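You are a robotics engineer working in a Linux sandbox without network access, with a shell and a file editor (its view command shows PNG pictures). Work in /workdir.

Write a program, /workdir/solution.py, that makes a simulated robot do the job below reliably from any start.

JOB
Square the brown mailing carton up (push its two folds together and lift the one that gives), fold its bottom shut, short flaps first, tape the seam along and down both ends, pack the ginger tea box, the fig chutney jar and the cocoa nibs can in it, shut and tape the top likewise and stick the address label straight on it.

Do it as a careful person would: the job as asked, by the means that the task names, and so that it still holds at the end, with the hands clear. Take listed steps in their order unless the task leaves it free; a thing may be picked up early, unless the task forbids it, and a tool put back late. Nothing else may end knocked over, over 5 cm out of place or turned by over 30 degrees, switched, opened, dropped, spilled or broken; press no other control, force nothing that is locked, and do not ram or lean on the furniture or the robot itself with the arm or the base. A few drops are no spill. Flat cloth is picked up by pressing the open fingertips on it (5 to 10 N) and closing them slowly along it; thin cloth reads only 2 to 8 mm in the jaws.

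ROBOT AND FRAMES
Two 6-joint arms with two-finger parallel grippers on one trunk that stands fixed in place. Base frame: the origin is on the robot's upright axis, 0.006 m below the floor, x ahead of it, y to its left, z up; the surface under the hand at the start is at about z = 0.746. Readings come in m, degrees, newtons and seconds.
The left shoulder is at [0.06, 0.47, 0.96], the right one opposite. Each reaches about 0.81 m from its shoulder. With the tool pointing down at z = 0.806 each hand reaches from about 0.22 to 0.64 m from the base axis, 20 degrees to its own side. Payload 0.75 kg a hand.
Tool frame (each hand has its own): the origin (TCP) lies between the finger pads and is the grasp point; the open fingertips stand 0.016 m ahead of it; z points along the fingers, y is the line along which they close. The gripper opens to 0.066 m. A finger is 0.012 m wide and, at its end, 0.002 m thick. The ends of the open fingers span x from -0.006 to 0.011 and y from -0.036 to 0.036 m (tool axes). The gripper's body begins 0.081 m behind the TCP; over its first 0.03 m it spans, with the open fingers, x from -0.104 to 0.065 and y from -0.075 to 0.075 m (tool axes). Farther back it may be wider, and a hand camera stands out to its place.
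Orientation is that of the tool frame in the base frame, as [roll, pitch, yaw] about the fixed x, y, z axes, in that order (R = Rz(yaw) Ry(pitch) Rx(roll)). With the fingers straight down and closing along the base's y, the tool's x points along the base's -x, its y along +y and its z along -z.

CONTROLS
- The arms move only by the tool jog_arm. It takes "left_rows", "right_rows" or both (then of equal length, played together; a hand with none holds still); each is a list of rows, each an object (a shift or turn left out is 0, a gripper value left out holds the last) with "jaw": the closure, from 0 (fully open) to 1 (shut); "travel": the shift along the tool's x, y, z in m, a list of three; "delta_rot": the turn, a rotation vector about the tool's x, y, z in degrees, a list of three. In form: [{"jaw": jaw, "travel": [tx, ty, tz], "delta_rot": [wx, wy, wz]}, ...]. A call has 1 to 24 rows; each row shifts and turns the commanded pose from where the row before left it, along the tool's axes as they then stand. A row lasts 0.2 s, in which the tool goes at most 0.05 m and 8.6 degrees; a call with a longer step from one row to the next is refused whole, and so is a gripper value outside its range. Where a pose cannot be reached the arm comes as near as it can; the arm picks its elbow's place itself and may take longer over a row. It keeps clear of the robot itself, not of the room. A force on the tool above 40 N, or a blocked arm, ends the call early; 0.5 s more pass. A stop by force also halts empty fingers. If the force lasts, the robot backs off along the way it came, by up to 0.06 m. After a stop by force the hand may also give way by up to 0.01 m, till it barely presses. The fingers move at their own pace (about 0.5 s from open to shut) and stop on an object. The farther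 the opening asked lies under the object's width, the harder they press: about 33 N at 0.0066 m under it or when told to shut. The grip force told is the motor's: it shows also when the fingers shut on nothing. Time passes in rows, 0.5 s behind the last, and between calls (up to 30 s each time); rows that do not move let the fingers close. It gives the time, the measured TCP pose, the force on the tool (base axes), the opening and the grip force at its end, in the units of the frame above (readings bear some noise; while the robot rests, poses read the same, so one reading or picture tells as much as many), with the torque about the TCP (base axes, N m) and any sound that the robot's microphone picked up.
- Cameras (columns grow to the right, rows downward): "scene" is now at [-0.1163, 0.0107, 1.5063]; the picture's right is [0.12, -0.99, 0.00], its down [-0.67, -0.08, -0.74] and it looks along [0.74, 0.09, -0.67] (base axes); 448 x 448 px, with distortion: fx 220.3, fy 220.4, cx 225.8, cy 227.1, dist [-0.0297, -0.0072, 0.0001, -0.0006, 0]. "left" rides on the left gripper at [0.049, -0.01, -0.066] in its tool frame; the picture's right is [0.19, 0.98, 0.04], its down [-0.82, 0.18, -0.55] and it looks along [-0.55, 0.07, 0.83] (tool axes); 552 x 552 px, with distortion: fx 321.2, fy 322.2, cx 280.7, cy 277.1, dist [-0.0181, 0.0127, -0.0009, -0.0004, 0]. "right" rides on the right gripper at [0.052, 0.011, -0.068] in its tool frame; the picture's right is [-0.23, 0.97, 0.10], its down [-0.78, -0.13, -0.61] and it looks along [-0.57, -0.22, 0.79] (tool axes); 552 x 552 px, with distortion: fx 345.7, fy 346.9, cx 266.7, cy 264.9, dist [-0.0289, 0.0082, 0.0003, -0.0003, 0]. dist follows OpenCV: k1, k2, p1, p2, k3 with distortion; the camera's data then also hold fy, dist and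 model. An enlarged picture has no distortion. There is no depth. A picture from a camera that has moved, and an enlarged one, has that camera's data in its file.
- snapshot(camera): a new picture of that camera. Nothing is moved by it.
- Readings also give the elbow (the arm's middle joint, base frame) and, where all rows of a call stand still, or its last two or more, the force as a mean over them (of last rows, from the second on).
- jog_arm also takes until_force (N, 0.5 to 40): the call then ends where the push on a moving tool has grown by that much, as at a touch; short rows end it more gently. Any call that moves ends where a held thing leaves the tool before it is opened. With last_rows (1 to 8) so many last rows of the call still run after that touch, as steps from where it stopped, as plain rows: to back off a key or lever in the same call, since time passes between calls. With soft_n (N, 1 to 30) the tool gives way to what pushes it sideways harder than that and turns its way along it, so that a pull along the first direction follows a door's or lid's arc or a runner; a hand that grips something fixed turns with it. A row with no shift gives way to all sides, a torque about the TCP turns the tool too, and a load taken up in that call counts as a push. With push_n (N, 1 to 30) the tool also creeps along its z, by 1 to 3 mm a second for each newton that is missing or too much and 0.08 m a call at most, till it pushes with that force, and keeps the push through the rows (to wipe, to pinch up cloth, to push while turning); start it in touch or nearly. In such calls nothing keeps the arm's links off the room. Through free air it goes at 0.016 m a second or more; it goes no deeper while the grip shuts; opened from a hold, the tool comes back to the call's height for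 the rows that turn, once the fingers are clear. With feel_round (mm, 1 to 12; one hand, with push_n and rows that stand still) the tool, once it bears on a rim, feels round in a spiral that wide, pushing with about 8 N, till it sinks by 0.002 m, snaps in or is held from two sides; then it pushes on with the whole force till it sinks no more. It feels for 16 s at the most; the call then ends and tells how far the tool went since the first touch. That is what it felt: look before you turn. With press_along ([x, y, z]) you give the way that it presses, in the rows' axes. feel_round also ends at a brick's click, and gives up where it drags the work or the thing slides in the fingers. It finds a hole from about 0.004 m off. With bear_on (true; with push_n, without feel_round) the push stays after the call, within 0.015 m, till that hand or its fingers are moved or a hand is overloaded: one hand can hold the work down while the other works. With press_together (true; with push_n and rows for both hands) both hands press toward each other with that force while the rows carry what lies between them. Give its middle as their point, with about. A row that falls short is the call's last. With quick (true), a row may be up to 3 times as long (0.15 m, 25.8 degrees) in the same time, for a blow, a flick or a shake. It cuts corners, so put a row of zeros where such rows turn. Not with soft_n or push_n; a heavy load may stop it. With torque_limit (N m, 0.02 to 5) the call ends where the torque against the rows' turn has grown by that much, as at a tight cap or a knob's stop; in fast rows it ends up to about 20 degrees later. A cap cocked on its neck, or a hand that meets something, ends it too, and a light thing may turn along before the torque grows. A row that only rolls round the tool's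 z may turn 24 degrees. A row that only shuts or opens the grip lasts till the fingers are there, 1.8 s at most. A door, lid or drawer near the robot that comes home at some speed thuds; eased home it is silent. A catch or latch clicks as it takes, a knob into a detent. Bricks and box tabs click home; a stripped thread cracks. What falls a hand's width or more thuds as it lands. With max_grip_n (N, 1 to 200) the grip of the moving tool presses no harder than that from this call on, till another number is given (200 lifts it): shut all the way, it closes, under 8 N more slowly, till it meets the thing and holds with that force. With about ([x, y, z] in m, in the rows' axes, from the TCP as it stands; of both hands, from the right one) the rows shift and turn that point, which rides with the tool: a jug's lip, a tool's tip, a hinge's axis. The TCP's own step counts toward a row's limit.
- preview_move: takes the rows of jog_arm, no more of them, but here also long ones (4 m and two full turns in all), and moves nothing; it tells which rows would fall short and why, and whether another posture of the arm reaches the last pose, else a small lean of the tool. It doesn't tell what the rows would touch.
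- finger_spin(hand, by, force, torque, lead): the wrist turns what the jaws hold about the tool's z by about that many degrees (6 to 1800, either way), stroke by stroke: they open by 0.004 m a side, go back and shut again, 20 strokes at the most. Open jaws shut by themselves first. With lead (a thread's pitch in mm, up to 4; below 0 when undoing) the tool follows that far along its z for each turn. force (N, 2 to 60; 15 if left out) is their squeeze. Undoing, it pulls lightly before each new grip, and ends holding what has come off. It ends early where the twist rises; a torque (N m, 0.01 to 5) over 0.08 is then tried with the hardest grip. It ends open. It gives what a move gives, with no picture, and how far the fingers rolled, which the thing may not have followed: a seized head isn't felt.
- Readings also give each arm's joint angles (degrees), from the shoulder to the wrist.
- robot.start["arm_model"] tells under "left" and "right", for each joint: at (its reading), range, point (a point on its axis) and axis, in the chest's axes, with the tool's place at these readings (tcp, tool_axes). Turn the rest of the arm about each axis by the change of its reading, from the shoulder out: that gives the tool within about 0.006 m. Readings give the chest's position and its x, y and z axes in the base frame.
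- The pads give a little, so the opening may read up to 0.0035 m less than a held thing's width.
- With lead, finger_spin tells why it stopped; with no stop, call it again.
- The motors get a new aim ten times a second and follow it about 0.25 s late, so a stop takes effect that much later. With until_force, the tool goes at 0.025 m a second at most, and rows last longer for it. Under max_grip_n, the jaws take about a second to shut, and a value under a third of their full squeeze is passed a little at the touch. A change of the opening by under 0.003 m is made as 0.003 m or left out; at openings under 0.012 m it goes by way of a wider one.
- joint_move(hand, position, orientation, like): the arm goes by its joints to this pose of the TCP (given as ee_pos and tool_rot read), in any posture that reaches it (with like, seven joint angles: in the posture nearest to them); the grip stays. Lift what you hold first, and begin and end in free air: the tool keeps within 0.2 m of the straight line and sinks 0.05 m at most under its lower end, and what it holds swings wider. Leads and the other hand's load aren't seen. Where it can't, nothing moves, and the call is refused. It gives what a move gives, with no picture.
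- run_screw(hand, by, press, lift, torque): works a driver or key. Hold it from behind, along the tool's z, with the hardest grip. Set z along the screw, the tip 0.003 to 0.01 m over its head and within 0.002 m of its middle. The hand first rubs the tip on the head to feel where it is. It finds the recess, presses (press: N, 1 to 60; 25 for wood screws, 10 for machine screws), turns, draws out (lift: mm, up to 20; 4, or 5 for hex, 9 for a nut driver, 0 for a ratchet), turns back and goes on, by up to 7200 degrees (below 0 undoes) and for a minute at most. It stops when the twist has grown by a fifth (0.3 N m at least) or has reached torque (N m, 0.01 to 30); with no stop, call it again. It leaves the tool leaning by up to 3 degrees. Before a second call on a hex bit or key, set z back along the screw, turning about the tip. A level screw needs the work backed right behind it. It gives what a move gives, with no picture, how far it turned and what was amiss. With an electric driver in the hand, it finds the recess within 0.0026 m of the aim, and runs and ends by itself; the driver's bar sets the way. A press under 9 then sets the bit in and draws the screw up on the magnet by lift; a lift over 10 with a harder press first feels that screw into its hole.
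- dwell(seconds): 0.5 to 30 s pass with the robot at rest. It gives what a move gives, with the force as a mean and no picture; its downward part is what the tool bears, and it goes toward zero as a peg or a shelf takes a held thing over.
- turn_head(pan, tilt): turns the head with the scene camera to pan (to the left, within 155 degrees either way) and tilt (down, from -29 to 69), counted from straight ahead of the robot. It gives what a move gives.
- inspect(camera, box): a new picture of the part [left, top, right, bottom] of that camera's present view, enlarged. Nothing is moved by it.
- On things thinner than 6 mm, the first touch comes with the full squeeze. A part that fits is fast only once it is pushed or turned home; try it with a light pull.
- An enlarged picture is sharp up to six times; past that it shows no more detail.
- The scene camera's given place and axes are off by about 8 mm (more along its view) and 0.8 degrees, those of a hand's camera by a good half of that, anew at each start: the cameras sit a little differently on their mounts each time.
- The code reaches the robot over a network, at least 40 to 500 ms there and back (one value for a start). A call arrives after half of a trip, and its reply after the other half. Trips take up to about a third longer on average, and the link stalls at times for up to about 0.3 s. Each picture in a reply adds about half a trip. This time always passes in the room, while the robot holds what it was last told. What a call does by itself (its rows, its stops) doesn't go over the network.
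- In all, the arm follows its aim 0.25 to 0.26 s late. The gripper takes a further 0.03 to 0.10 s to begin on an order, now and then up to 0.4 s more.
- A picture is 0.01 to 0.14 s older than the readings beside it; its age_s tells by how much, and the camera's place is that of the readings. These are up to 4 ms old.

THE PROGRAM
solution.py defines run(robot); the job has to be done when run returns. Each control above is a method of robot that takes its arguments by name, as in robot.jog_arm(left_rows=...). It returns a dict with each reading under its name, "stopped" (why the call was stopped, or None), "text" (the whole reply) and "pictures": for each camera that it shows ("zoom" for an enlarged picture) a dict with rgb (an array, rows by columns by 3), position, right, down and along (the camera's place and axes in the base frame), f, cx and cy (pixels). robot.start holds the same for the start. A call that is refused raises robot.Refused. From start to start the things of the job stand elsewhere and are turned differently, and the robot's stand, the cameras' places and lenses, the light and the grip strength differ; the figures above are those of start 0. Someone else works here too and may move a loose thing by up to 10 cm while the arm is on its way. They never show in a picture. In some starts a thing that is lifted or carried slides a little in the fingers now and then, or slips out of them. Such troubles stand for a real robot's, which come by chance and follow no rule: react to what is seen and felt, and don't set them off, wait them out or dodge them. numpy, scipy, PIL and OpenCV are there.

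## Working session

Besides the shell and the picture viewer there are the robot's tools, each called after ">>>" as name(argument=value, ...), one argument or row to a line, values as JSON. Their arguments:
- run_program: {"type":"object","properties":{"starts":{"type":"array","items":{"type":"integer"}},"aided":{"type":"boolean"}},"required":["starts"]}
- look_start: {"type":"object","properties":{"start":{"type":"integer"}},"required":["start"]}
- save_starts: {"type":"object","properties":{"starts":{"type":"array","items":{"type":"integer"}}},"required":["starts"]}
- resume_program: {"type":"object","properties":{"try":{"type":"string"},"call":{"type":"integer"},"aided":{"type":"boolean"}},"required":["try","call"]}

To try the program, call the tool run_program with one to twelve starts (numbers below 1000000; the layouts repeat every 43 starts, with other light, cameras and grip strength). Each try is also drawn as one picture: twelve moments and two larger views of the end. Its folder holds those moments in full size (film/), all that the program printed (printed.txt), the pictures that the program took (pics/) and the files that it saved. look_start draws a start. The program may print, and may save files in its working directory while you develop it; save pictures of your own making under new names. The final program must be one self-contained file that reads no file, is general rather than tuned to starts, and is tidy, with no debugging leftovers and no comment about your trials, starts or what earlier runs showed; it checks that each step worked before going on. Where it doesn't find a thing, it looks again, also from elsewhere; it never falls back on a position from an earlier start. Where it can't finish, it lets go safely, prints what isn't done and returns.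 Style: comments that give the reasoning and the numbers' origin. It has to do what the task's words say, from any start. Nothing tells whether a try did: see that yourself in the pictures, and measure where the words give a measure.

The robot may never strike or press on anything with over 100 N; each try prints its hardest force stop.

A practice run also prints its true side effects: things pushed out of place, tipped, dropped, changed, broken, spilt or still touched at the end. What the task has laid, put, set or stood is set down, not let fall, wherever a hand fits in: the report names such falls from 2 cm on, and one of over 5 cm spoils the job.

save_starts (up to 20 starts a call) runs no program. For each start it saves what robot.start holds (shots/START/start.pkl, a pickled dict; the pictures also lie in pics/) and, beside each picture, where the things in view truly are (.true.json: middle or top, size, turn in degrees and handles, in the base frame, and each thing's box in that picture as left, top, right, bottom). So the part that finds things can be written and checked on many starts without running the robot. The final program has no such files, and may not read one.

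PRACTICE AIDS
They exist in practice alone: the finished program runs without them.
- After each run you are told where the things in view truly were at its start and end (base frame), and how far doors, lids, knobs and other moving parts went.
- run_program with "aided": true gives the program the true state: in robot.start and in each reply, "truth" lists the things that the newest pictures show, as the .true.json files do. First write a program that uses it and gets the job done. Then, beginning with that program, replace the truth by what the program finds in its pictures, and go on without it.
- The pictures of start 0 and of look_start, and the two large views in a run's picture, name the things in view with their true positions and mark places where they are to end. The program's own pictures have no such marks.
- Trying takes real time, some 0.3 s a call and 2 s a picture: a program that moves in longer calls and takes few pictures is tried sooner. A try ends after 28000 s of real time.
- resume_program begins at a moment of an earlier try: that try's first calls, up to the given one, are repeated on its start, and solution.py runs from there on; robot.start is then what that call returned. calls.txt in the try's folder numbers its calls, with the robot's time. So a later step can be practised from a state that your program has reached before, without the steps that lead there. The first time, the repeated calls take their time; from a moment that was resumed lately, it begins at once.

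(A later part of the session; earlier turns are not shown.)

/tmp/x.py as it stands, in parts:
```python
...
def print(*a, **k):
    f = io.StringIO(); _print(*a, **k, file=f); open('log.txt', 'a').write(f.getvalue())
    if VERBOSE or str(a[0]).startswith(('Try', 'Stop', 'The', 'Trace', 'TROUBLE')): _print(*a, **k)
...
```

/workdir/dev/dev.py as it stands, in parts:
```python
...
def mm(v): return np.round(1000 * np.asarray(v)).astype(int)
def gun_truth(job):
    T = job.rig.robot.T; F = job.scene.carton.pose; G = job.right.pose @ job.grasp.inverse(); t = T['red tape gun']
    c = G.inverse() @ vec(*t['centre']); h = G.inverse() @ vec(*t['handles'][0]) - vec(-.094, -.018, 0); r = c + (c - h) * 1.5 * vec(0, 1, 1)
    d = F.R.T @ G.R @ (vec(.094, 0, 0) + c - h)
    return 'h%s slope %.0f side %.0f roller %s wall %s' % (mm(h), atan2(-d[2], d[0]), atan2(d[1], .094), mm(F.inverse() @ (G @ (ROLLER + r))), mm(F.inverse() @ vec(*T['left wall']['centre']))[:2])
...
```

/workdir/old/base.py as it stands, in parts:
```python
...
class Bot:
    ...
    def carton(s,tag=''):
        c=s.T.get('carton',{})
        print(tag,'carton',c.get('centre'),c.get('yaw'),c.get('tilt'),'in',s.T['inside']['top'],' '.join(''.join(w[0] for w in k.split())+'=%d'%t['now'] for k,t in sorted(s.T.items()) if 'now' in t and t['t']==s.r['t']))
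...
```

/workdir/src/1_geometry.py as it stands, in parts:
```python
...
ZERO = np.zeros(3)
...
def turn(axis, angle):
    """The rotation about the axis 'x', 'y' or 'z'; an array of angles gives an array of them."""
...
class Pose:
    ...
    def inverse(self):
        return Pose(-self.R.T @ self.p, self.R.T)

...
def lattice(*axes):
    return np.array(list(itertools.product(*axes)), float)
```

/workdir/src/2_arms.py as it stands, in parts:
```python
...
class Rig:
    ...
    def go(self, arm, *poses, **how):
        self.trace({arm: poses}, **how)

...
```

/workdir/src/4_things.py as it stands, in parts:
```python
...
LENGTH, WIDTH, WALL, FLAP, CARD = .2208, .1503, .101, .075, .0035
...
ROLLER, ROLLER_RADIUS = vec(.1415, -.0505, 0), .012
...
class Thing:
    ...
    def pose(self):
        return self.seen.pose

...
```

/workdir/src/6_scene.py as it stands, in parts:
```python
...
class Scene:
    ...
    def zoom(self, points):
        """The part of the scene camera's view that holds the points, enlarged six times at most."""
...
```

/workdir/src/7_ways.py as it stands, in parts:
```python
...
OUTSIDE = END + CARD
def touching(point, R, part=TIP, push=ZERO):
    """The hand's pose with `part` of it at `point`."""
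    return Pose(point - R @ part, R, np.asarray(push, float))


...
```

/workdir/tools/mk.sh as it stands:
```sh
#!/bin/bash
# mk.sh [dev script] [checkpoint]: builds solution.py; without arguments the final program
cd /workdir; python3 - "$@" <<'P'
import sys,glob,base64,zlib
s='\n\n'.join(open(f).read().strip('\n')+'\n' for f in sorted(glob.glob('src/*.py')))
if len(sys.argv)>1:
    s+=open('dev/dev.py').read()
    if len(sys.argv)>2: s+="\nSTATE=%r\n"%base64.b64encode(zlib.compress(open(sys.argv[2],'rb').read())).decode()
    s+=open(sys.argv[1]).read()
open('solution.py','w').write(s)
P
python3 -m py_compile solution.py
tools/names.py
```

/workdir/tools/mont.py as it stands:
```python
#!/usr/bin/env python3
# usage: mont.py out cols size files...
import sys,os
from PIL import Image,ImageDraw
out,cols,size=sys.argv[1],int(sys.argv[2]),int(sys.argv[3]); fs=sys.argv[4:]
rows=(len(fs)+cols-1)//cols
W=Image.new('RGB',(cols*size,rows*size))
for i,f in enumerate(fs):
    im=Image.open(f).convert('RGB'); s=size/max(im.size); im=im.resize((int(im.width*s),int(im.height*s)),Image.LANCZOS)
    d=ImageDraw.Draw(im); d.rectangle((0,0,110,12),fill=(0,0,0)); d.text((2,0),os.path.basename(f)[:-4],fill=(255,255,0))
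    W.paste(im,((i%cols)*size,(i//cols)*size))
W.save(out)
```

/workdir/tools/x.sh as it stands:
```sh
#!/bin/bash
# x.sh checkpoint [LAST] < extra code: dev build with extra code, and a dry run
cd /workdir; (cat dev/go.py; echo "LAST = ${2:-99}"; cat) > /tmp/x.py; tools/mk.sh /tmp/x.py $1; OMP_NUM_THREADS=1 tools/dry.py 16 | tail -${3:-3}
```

```bash
cd /workdir && ls runs/083_start[1-5]/fit*tape_gun* | head -40 | tr '\n' ' '; tools/mont.py /tmp/m.jpg 3 500 runs/084_start4/fit167_tape_gun.jpg runs/084_start4/fit175_held_gun.jpg runs/084_start4/s192_r2.jpg
```

```text
runs/083_start1/fit059_tape_gun.jpg runs/083_start1/fit067_tape_gun.jpg runs/083_start1/fit077_tape_gun.jpg runs/083_start1/fit166_tape_gun.jpg runs/083_start1/fit204_tape_gun.jpg runs/083_start1/fit250_tape_gun.jpg runs/083_start1/fit349_tape_gun.jpg runs/083_start1/fit389_tape_gun.jpg runs/083_start2/fit059_tape_gun.jpg runs/083_start2/fit156_tape_gun.jpg runs/083_start2/fit207_tape_gun.jpg runs/083_start2/fit247_tape_gun.jpg runs/083_start2/fit350_tape_gun.jpg runs/083_start2/fit392_tape_gun.jpg runs/083_start3/fit059_tape_gun.jpg runs/083_start3/fit067_tape_gun.jpg runs/083_start3/fit076_tape_gun.jpg runs/083_start3/fit173_tape_gun.jpg runs/083_start3/fit215_tape_gun.jpg runs/083_start4/fit059_tape_gun.jpg runs/083_start4/fit177_tape_gun.jpg runs/083_start4/fit217_tape_gun.jpg runs/083_start4/fit256_tape_gun.jpg runs/083_start5/fit059_tape_gun.jpg runs/083_start5/fit067_tape_gun.jpg runs/083_start5/fit068_tape_gun.jpg runs/083_start5/fit069_tape_gun.jpg runs/083_start5/fit072_tape_gun.jpg runs/083_start5/fit092_tape_gun.jpg runs/083_start5/fit093_tape_gun.jpg runs/083_start5/fit094_tape_gun.jpg runs/083_start5/fit097_tape_gun.jpg runs/083_start5/fit107_tape_gun.jpg runs/083_start5/fit108_tape_gun.jpg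 runs/083_start5/fit109_tape_gun.jpg runs/083_start5/fit112_tape_gun.jpg runs/083_start5/fit226_tape_gun.jpg runs/083_start5/fit227_tape_gun.jpg runs/083_start5/fit228_tape_gun.jpg runs/083_start5/fit231_tape_gun.jpg 
```

View /tmp/m.jpg

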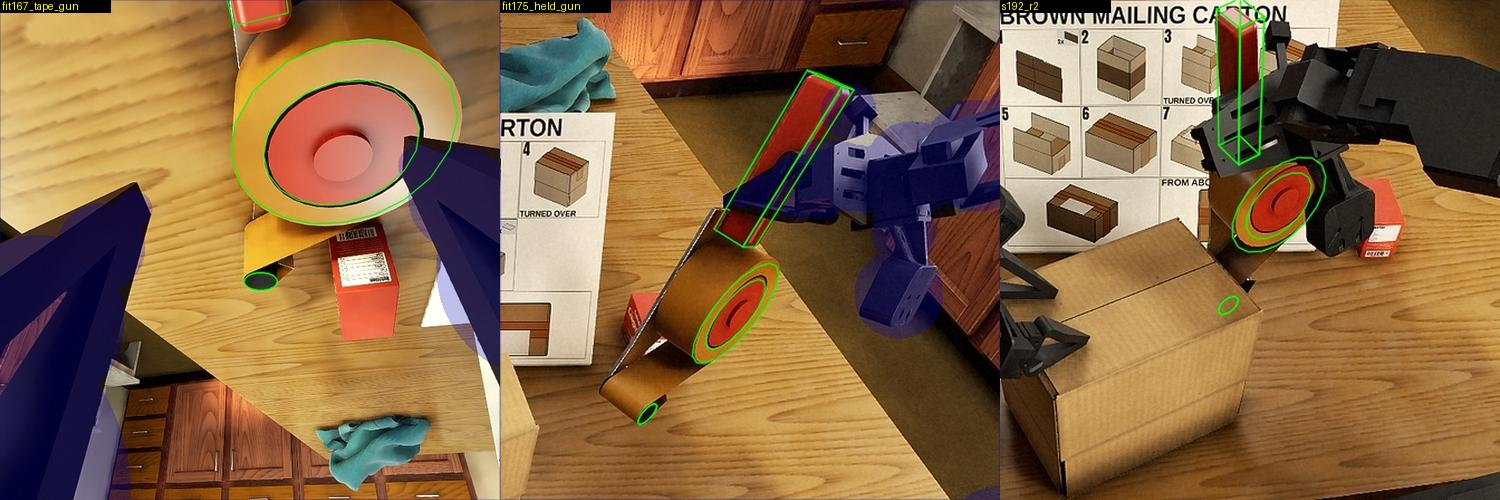

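```bash
cd /workdir && tools/x.sh runs/084_start4/ck04x_182.pkl 3 <<'E'
VERBOSE=False
def extra(job, robot):
    rig, scene, left, right = job.rig, job.scene, job.left, job.right
    frame, rim, grasp = scene.carton.pose, scene.carton.seen.rim, job.grasp
    wall = OUTSIDE + ROLLER_RADIUS - .003
    print('grip', robot.last.get('right_finger_force'))
    for slope, yaw in ((84, 0), (80, -5), (88, 0), (88, 5), (88, -5), (88, -10), (92, 10), (80, 0), (76, -5)):
        def hand(x, z, push=0): return frame @ touching((x, 0, rim + 2 * CARD + z), turn('z', yaw) @ turn('y', slope) @ turn('x', 90) @ grasp.R, grasp.inverse() @ ROLLER, (push, 0, 0))
        try:
            rig.go(right, hand(wall + .025, -.06), step=.012); rig.sounds = ''
            o = []
            for z in range(-60, -20, 6):
                rig.go(right, hand(wall, z / 1000, -3), step=.005); o += [(z, rig.sounds[6:])] * bool(rig.sounds); rig.sounds = ''
            scene.zoom(right.pose.p + .17 * lattice(*[(-1, 1)] * 3) - .1 * Z)
            print(robot.n, slope, yaw, o, mm(frame.inverse() @ (right.pose @ right.point)), gun_truth(job), 'w %.1f' % (1000 * right.width), end=' ')
            rig.go(right, hand(wall + (.1 if o else .03), -.0), step=.012); print(rig.sounds)
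        except Trouble as e: print(slope, yaw, e)
E
```

```text
The end
== dry 16: 66 calls, 7 pics, sim 88 s, cpu 1 s
```

>>> resume_program(
  try="084_start4",
  call=182,
  aided=true,
)

```text
start 4: the program ran to its end; ended at 619 s after 70 calls; force stops 0; side effects: parcel back bottom is still touched; parcel front bottom is still touched; parcel gun is still touched; picture: runs/086_start4/film.png
truly, at the start (base frame, m): brown mailing carton middle [0.481, -0.216, 0.746], turned -104.0 degrees; ginger tea box middle [0.374, 0.075, 0.774], turned -54.0 degrees; brown mailing carton inside top [0.438, -0.205, 0.822], turned -104.0 degrees; fig chutney jar middle [0.465, 0.042, 0.777], turned -108.0 degrees; cocoa nibs can middle [0.458, 0.189, 0.782], turned -136.0 degrees; address label middle [0.607, 0.073, 0.819], turned -76.0 degrees; brown mailing carton left bottom flap middle [0.407, -0.162, 0.752], turned to 0.0 degrees (shut 90.0, open 0.0); brown mailing carton front bottom flap middle [0.395, -0.195, 0.746], turned to 0.0 degrees (shut 90.0, open 0.0); brown mailing carton back bottom flap middle [0.359, -0.34, 0.755], turned to 0.0 degrees (shut 90.0, open 0.0); brown mailing carton left wall middle [0.49, -0.182, 0.752], turned to 2.0 degrees (shut 90.0, open 0.0); brown mailing carton back wall middle [0.445, -0.362, 0.755], turned to 178.0 degrees (shut 90.0, open 0.0); label feeder middle [0.632, 0.079, 0.781], turned -76.0 degrees; brown mailing carton left top flap middle [0.572, -0.203, 0.752], turned to 0.0 degrees (shut 90.0, open 0.0); brown mailing carton front top flap middle [0.568, -0.238, 0.746], turned to 0.0 degrees (shut 90.0, open 0.0); brown mailing carton back top flap middle [0.531, -0.383,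 0.755], turned to 0.0 degrees (shut 90.0, open 0.0)
truly, at the end (base frame, m): brown mailing carton middle [0.333, -0.204, 0.87], turned -77.0 degrees; ginger tea box middle [0.603, -0.595, 0.774], turned 167.0 degrees; brown mailing carton inside top [0.408, -0.187, 0.915], turned -77.0 degrees; fig chutney jar middle [0.356, 0.243, 0.777], turned 49.0 degrees; cocoa nibs can middle [0.458, 0.189, 0.782], turned -136.0 degrees; address label middle [0.607, 0.073, 0.819], turned -76.0 degrees; brown mailing carton left bottom flap middle [0.391, -0.115, 0.917], turned to 90.0 degrees (shut 90.0, open 0.0); brown mailing carton front bottom flap middle [0.37, -0.196, 0.921], turned to 90.0 degrees (shut 90.0, open 0.0); brown mailing carton left wall middle [0.383, -0.078, 0.87], turned to 89.9 degrees (shut 90.0, open 0.0); red tape gun middle [0.452, -0.35, 1.069], turned -61.0 degrees; brown mailing carton back bottom flap middle [0.446, -0.178, 0.921], turned to 90.3 degrees (shut 90.0, open 0.0); brown mailing carton back wall middle [0.483, -0.169, 0.87], turned to 90.1 degrees (shut 90.0, open 0.0); brown mailing carton right bottom flap middle [0.425, -0.259, 0.917], turned to 90.0 degrees (shut 90.0, open 0.0); brown mailing carton left top flap middle [0.383, -0.079, 0.785], turned to 1.2 degrees (shut 90.0, open 0.0); brown mailing carton front top flap middle [0.334, -0.204, 0.781], turned to 1.3 degrees (shut 90.0, open 0.0); brown mailing carton right wall middle [0.434, -0.296, 0.87], turned to 89.9 degrees (shut 90.0, open 0.0)
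truly, parts that move: brown mailing carton left bottom flap turns from 90 (shut) to 0 (open) degrees: 0 at the start, 0 to 90 on the way, 90 at the end; brown mailing carton front bottom flap turns from 90 (shut) to 0 (open) degrees: 0 at the start, 0 to 90 on the way, 90 at the end; brown mailing carton back bottom flap turns from 90 (shut) to 0 (open) degrees: 0 at the start, 0 to 90.3 on the way, 90.3 at the end; brown mailing carton left wall turns from 90 (shut) to 0 (open) degrees: 2 at the start, 2 to 89.9 on the way, 89.9 at the end; brown mailing carton back wall turns from 90 (shut) to 0 (open) degrees: 178 at the start, 90.1 to 178 on the way, 90.1 at the end; brown mailing carton left top flap turns from 90 (shut) to 0 (open) degrees: 0 at the start, 0 to 1.2 on the way, 1.2 at the end; brown mailing carton front top flap turns from 90 (shut) to 0 (open) degrees: 0 at the start, 0 to 1.3 on the way, 1.3 at the end; brown mailing carton back top flap turns from 90 (shut) to 0 (open) degrees: 0 at the start, 0 to 0 on the way, 0 at the end
The end
```

```bash
cd /workdir && R=$(ls -d runs/* | tail -1); cut -c1-190 $R/log.txt | tail -22
```

```text
grip 21.8
191 84 0 [] [115   4 156] h[ 3 -3  0] slope 82 side 1 roller [122   6 155] wall [-113   -2] w 22.0 
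201 80 -5 [] [114   3 153] h[ 5 -3  3] slope 78 side 3 roller [123  16 151] wall [-113   -2] w 22.0 
211 88 0 [] [115   6 156] h[ 6 -3  3] slope 86 side 5 roller [124  20 152] wall [-113   -2] w 22.0 
88 5 the right arm cannot reach along its way
221 88 -5 [] [113   4 157] h[ 6 -4  4] slope 85 side 6 roller [125  21 154] wall [-113   -2] w 22.0 
231 88 -10 [] [111   4 154] h[ 6 -4  5] slope 85 side 6 roller [125  23 151] wall [-113   -2] w 22.3 
92 10 the right arm cannot reach along its way
241 80 0 [] [112   3 153] h[ 6 -4  5] slope 78 side 7 roller [124  23 151] wall [-113   -2] w 22.0 
251 76 -5 [] [111   2 153] h[ 6 -4  4] slope 74 side 4 roller [123  20 151] wall [-113   -2] w 22.0 
The end
```

```bash
cd /workdir && ls runs/086_start4/film | tail -4; grep -c rip runs/083_start*/log.txt; grep -n "TXT.*heard" runs/083_start4/log.txt | head; sed -n '/ 164 gauge/,/ 190 rolled/p' runs/083_start2/log.txt | cut -c1-60 | tr '\n' ';' | sed 's/  */ /g'; tools/mont.py /tmp/m.jpg 2 600 $(ls runs/086_start4/film/* | tail -2)
```

```text
08_619s.png
09_619s.png
10_619s.png
11_619s.png
runs/083_start0/log.txt:3
runs/083_start1/log.txt:35
runs/083_start2/log.txt:46
runs/083_start3/log.txt:18
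runs/083_start4/log.txt:11
runs/083_start5/log.txt:35
 164 gauge: roller moved [ 12 0 -12] lean 39 | true centr; 166 enter right -0.001 #2 [ 32. -27. 112. -33. 52. -; TXT 170 heard: rip; 171 rolled [120 7 136] deeper 0 centre [ 1 -4 -7] handle; TXT 172 heard: rip, rip; TXT 173 heard: rip; 173 rolled [ 67 5 192] deeper 0 ; TXT 174 heard: rip, rip; 174 rolled [ 34 7 192] deeper 0 ; 175 enter left 0.010 #3 [-44. 52. 47. -68. 64. 26.] ['; TXT 178 heard: rip, rip; 178 rolled [ -2 6 192] deeper 0 ; TXT 179 heard: rip, rip; 179 rolled [-36 7 191] deeper 0 ; TXT 180 heard: rip, rip; 180 rolled [-71 6 190] deeper 0 ; TXT 181 heard: rip; 181 rolled [-106 7 191] deeper 0 ; TXT 183 heard: rip, snap; 184 rolled [-129 1 149] deeper 0 centre [-2 -4 -1] han; 190 rolled [-118 10 154] deeper None centre [-3 -7 2] ;
```

View /tmp/m.jpg

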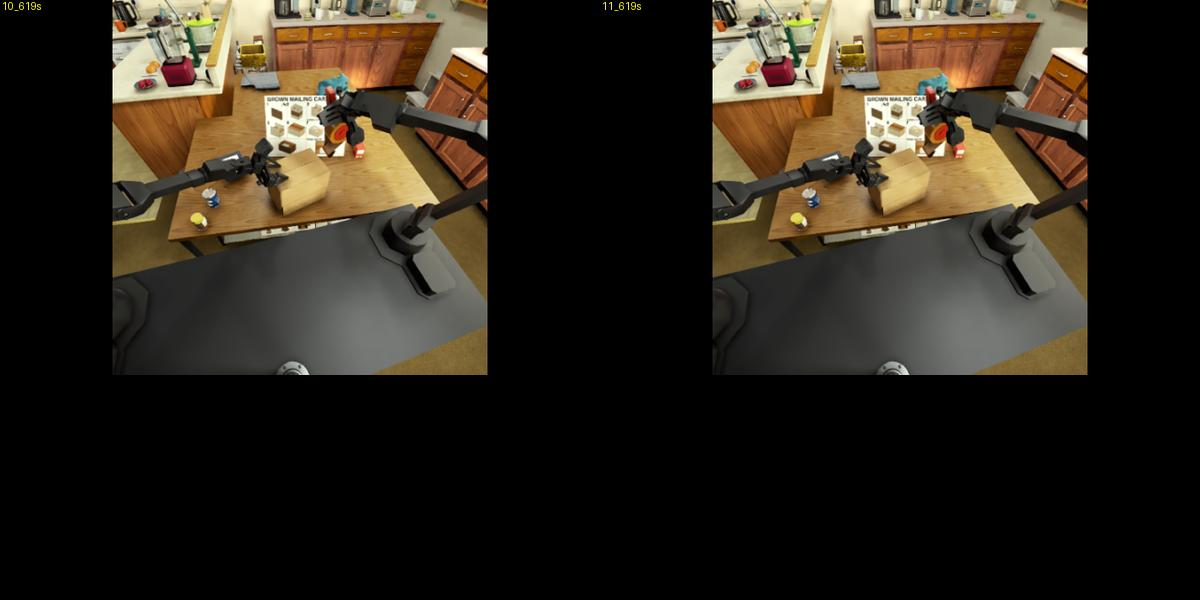

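```bash
cd /workdir && tools/x.sh runs/084_start4/ck04x_182.pkl 3 <<'E'
VERBOSE=False
def extra(job, robot):
    rig, scene, left, right = job.rig, job.scene, job.left, job.right
    frame, rim, grasp = scene.carton.pose, scene.carton.seen.rim, job.grasp
    wall = OUTSIDE + ROLLER_RADIUS - .003
    def hand(x, z, slope=80): return frame @ touching((x, 0, rim + 2 * CARD + z), turn('y', slope) @ turn('x', 90) @ grasp.R, grasp.inverse() @ ROLLER)
    def note(name):
        L = robot.last; scene.zoom(right.pose.p + .17 * lattice(*[(-1, 1)] * 3) - .1 * Z)
        print(name, mm(frame.inverse() @ (right.pose @ right.point)), gun_truth(job), 'w%.1f' % (1000 * right.width), 'lag6 %.1f' % (right.motors - right.read)[5], 'tq %.2f' % (frame.R.T @ L.get('right_wrist_torque', ZERO))[1], rig.sounds); rig.sounds = ''
    for d in (-25, -10, 0, 6, 12, 18, 24, 30, 36, 42):
        rig.go(right, hand(wall - d / 1000, -.058), step=.005); note('d%d' % d)
    for z in (-50, -42, -34, -20):
        rig.go(right, hand(wall - .042, z / 1000), step=.005); note('z%d' % z)
    rig.go(right, hand(wall + .1, .03), hand(.09, .03), step=.015); note('off')
    for k, z in enumerate((16, 13, 10, 7, 4, 1)):
        rig.go(right, hand(.09 - .012 * k, z / 1000), step=.005); note('top%d' % z)
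E
```

```text
Traceback (most recent call last):
  File "/workdir/solution.py", line 2159, in run
    if 'extra' in _G: extra(job, robot)
                      ~~~~~^^^^^^^^^^^^
  File "/workdir/solution.py", line 2179, in extra
    rig.go(right, hand(wall + .1, .03), hand(.09, .03), step=.015); note('off')
    ~~~~~~^^^^^^^^^^^^^^^^^^^^^^^^^^^^^^^^^^^^^^^^^^^^^^^^^^^^^^^^
  File "/workdir/solution.py", line 410, in go
    self.trace({arm: poses}, **how)
    ~~~~~~~~~~^^^^^^^^^^^^^^^^^^^^^
  File "/workdir/solution.py", line 405, in trace
    raise Trouble(f'the {arm.side} arm cannot reach along its way')
solution.Trouble: the right arm cannot reach along its way

During handling of the above exception, another exception occurred:

Traceback (most recent call last):
  File "/workdir/tools/dry.py", line 67, in <module>
    os.makedirs('/tmp/dry/'+st,exist_ok=True); os.chdir('/tmp/dry/'+st); G=load(); R=Stub(G,st); t=time.time(); G['run'](R); print(f'== dry {st}: {R.calls} calls, {R.pics} pics, sim {R.t:.0f} s, cpu {time.time()-t:.0f} s',flush=True)
                                                                                                                ~~~~~~~~^^^
  File "/workdir/solution.py", line 2161, in run
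    except Trouble as e: print('Stopped in', k, name)
                                             ^
UnboundLocalError: cannot access local variable 'k' where it is not associated with a value
```

>>> resume_program(
  try="084_start4",
  call=182,
  aided=true,
)

```text
start 4: the program crashed; ended at 554 s after 28 calls; force stops 0; side effects: parcel back bottom is still touched; parcel front bottom is still touched; parcel gun is still touched; picture: runs/087_start4/film.png
truly, at the start (base frame, m): brown mailing carton middle [0.481, -0.216, 0.746], turned -104.0 degrees; ginger tea box middle [0.374, 0.075, 0.774], turned -54.0 degrees; brown mailing carton inside top [0.438, -0.205, 0.822], turned -104.0 degrees; fig chutney jar middle [0.465, 0.042, 0.777], turned -108.0 degrees; cocoa nibs can middle [0.458, 0.189, 0.782], turned -136.0 degrees; address label middle [0.607, 0.073, 0.819], turned -76.0 degrees; brown mailing carton left bottom flap middle [0.407, -0.162, 0.752], turned to 0.0 degrees (shut 90.0, open 0.0); brown mailing carton front bottom flap middle [0.395, -0.195, 0.746], turned to 0.0 degrees (shut 90.0, open 0.0); brown mailing carton back bottom flap middle [0.359, -0.34, 0.755], turned to 0.0 degrees (shut 90.0, open 0.0); brown mailing carton left wall middle [0.49, -0.182, 0.752], turned to 2.0 degrees (shut 90.0, open 0.0); brown mailing carton back wall middle [0.445, -0.362, 0.755], turned to 178.0 degrees (shut 90.0, open 0.0); label feeder middle [0.632, 0.079, 0.781], turned -76.0 degrees; brown mailing carton left top flap middle [0.572, -0.203, 0.752], turned to 0.0 degrees (shut 90.0, open 0.0); brown mailing carton front top flap middle [0.568, -0.238, 0.746], turned to 0.0 degrees (shut 90.0, open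 0.0); brown mailing carton back top flap middle [0.531, -0.383, 0.755], turned to 0.0 degrees (shut 90.0, open 0.0)
truly, at the end (base frame, m): brown mailing carton middle [0.337, -0.197, 0.87], turned -74.0 degrees; ginger tea box middle [0.603, -0.595, 0.774], turned 167.0 degrees; brown mailing carton inside top [0.411, -0.176, 0.915], turned -74.0 degrees; fig chutney jar middle [0.356, 0.243, 0.777], turned 49.0 degrees; cocoa nibs can middle [0.458, 0.189, 0.782], turned -136.0 degrees; address label middle [0.607, 0.073, 0.819], turned -76.0 degrees; brown mailing carton left bottom flap middle [0.39, -0.105, 0.917], turned to 90.0 degrees (shut 90.0, open 0.0); brown mailing carton front bottom flap middle [0.374, -0.186, 0.921], turned to 90.1 degrees (shut 90.0, open 0.0); brown mailing carton back bottom flap middle [0.448, -0.165, 0.921], turned to 90.3 degrees (shut 90.0, open 0.0); red tape gun middle [0.44, -0.301, 1.05], turned -71.0 degrees; brown mailing carton left wall middle [0.379, -0.068, 0.87], turned to 89.9 degrees (shut 90.0, open 0.0); brown mailing carton back wall middle [0.485, -0.154, 0.87], turned to 90.1 degrees (shut 90.0, open 0.0); brown mailing carton right bottom flap middle [0.432, -0.246, 0.917], turned to 90.0 degrees (shut 90.0, open 0.0); brown mailing carton left top flap middle [0.38, -0.069, 0.785], turned to 1.1 degrees (shut 90.0, open 0.0); brown mailing carton front top flap middle [0.338, -0.197, 0.781], turned to 1.1 degrees (shut 90.0, open 0.0); brown mailing carton right wall middle [0.443, -0.283, 0.87], turned to 89.9 degrees (shut 90.0, open 0.0)
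truly, parts that move: brown mailing carton left bottom flap turns from 90 (shut) to 0 (open) degrees: 0 at the start, 0 to 90 on the way, 90 at the end; brown mailing carton front bottom flap turns from 90 (shut) to 0 (open) degrees: 0 at the start, 0 to 90.1 on the way, 90.1 at the end; brown mailing carton back bottom flap turns from 90 (shut) to 0 (open) degrees: 0 at the start, 0 to 90.3 on the way, 90.3 at the end; brown mailing carton left wall turns from 90 (shut) to 0 (open) degrees: 2 at the start, 2 to 89.9 on the way, 89.9 at the end; brown mailing carton back wall turns from 90 (shut) to 0 (open) degrees: 178 at the start, 90.1 to 178 on the way, 90.1 at the end; brown mailing carton left top flap turns from 90 (shut) to 0 (open) degrees: 0 at the start, 0 to 1.2 on the way, 1.1 at the end; brown mailing carton front top flap turns from 90 (shut) to 0 (open) degrees: 0 at the start, 0 to 1.3 on the way, 1.1 at the end; brown mailing carton back top flap turns from 90 (shut) to 0 (open) degrees: 0 at the start, 0 to 0 on the way, 0 at the end
Traceback (most recent call last):
  File "solution.py", line 2159, in run
    if 'extra' in _G: extra(job, robot)
                      ~~~~~^^^^^^^^^^^^
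  File "solution.py", line 2179, in extra
    rig.go(right, hand(wall + .1, .03), hand(.09, .03), step=.015); note('off')
    ~~~~~~^^^^^^^^^^^^^^^^^^^^^^^^^^^^^^^^^^^^^^^^^^^^^^^^^^^^^^^^
  File "solution.py", line 410, in go
    self.trace({arm: poses}, **how)
    ~~~~~~~~~~^^^^^^^^^^^^^^^^^^^^^
  File "solution.py", line 405, in trace
    raise Trouble(f'the {arm.side} arm cannot reach along its way')
<run_path>.Trouble: the right arm cannot reach along its way

During handling of the above exception, another exception occurred:

Traceback (most recent call last):
  File "solution.py", line 2161, in run
    except Trouble as e: print('Stopped in', k, name)
                                             ^
UnboundLocalError: cannot access local variable 'k' where it is not associated with a value
```

```bash
cd /workdir && R=$(ls -d runs/* | tail -1); grep -v TXT $R/log.txt | sed 's/  */ /g' | cut -c1-190 | tail -24
```

```text
d-25 [148 2 122] h[ 2 0 -2] slope 80 side -1 roller [145 -1 120] wall [-113 -2] w21.7 lag6 -1.2 tq 0.12 
d-10 [132 3 122] h[ 3 0 -2] slope 80 side -0 roller [131 1 120] wall [-113 -2] w21.7 lag6 -1.1 tq 0.37 
d0 [126 4 122] h[ 2 -1 -2] slope 80 side -1 roller [124 -1 120] wall [-113 -2] w21.7 lag6 -0.4 tq 0.04 
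d6 [125 2 122] h[ 3 0 -1] slope 79 side -1 roller [123 -1 119] wall [-113 -2] w21.7 lag6 1.1 tq -0.11 
d12 [122 2 121] h[ 2 -2 -2] slope 77 side -1 roller [125 0 120] wall [-113 -2] w21.7 lag6 1.3 tq -0.26 
d18 [118 2 121] h[ 3 -2 -2] slope 76 side -1 roller [123 0 121] wall [-113 -2] w22.0 lag6 1.3 tq -0.27 
d24 [114 3 122] h[ 3 -3 -2] slope 74 side -1 roller [125 0 123] wall [-112 -1] w22.3 lag6 1.3 tq -0.33 
d30 [110 2 122] h[ 4 -4 -2] slope 72 side -1 roller [126 0 124] wall [-112 -1] w22.9 lag6 1.5 tq -0.36 
d36 [103 3 122] h[ 6 -5 1] slope 72 side 2 roller [120 8 123] wall [-117 -3] w22.9 lag6 1.0 tq -0.40 
d42 [103 3 122] h[ 4 -6 0] slope 71 side 2 roller [120 11 124] wall [-118 -2] w22.9 lag6 1.5 tq -0.65 
z-50 [ 96 1 127] h[ 5 -6 1] slope 72 side 2 roller [112 9 128] wall [-123 -4] w22.9 lag6 1.2 tq -0.50 
z-42 [ 96 0 134] h[ 4 -5 1] slope 72 side 2 roller [112 8 136] wall [-123 -4] w22.9 lag6 1.5 tq -0.44 
z-34 [ 96 0 143] h[ 5 -5 1] slope 72 side 2 roller [112 7 144] wall [-123 -4] w22.9 lag6 1.4 tq -0.41 
z-20 [ 96 1 157] h[ 5 -6 1] slope 71 side 2 roller [113 7 159] wall [-123 -4] w22.9 lag6 1.3 tq -0.44 heard: rip
```

```bash
cd /workdir && tools/mont.py /tmp/m.jpg 4 400 $(ls runs/083_start2/fit*taped* ) $(ls runs/083_start2/fit*label* | tail -1) $(ls runs/083_start1/fit*taped* | head -1) $(ls runs/083_start5/fit*taped* | head -1) $(ls runs/083_start1/fit*taped* | tail -1)  $(ls runs/083_start3/fit*taped* | head -1)
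```

```text
(no output)
```

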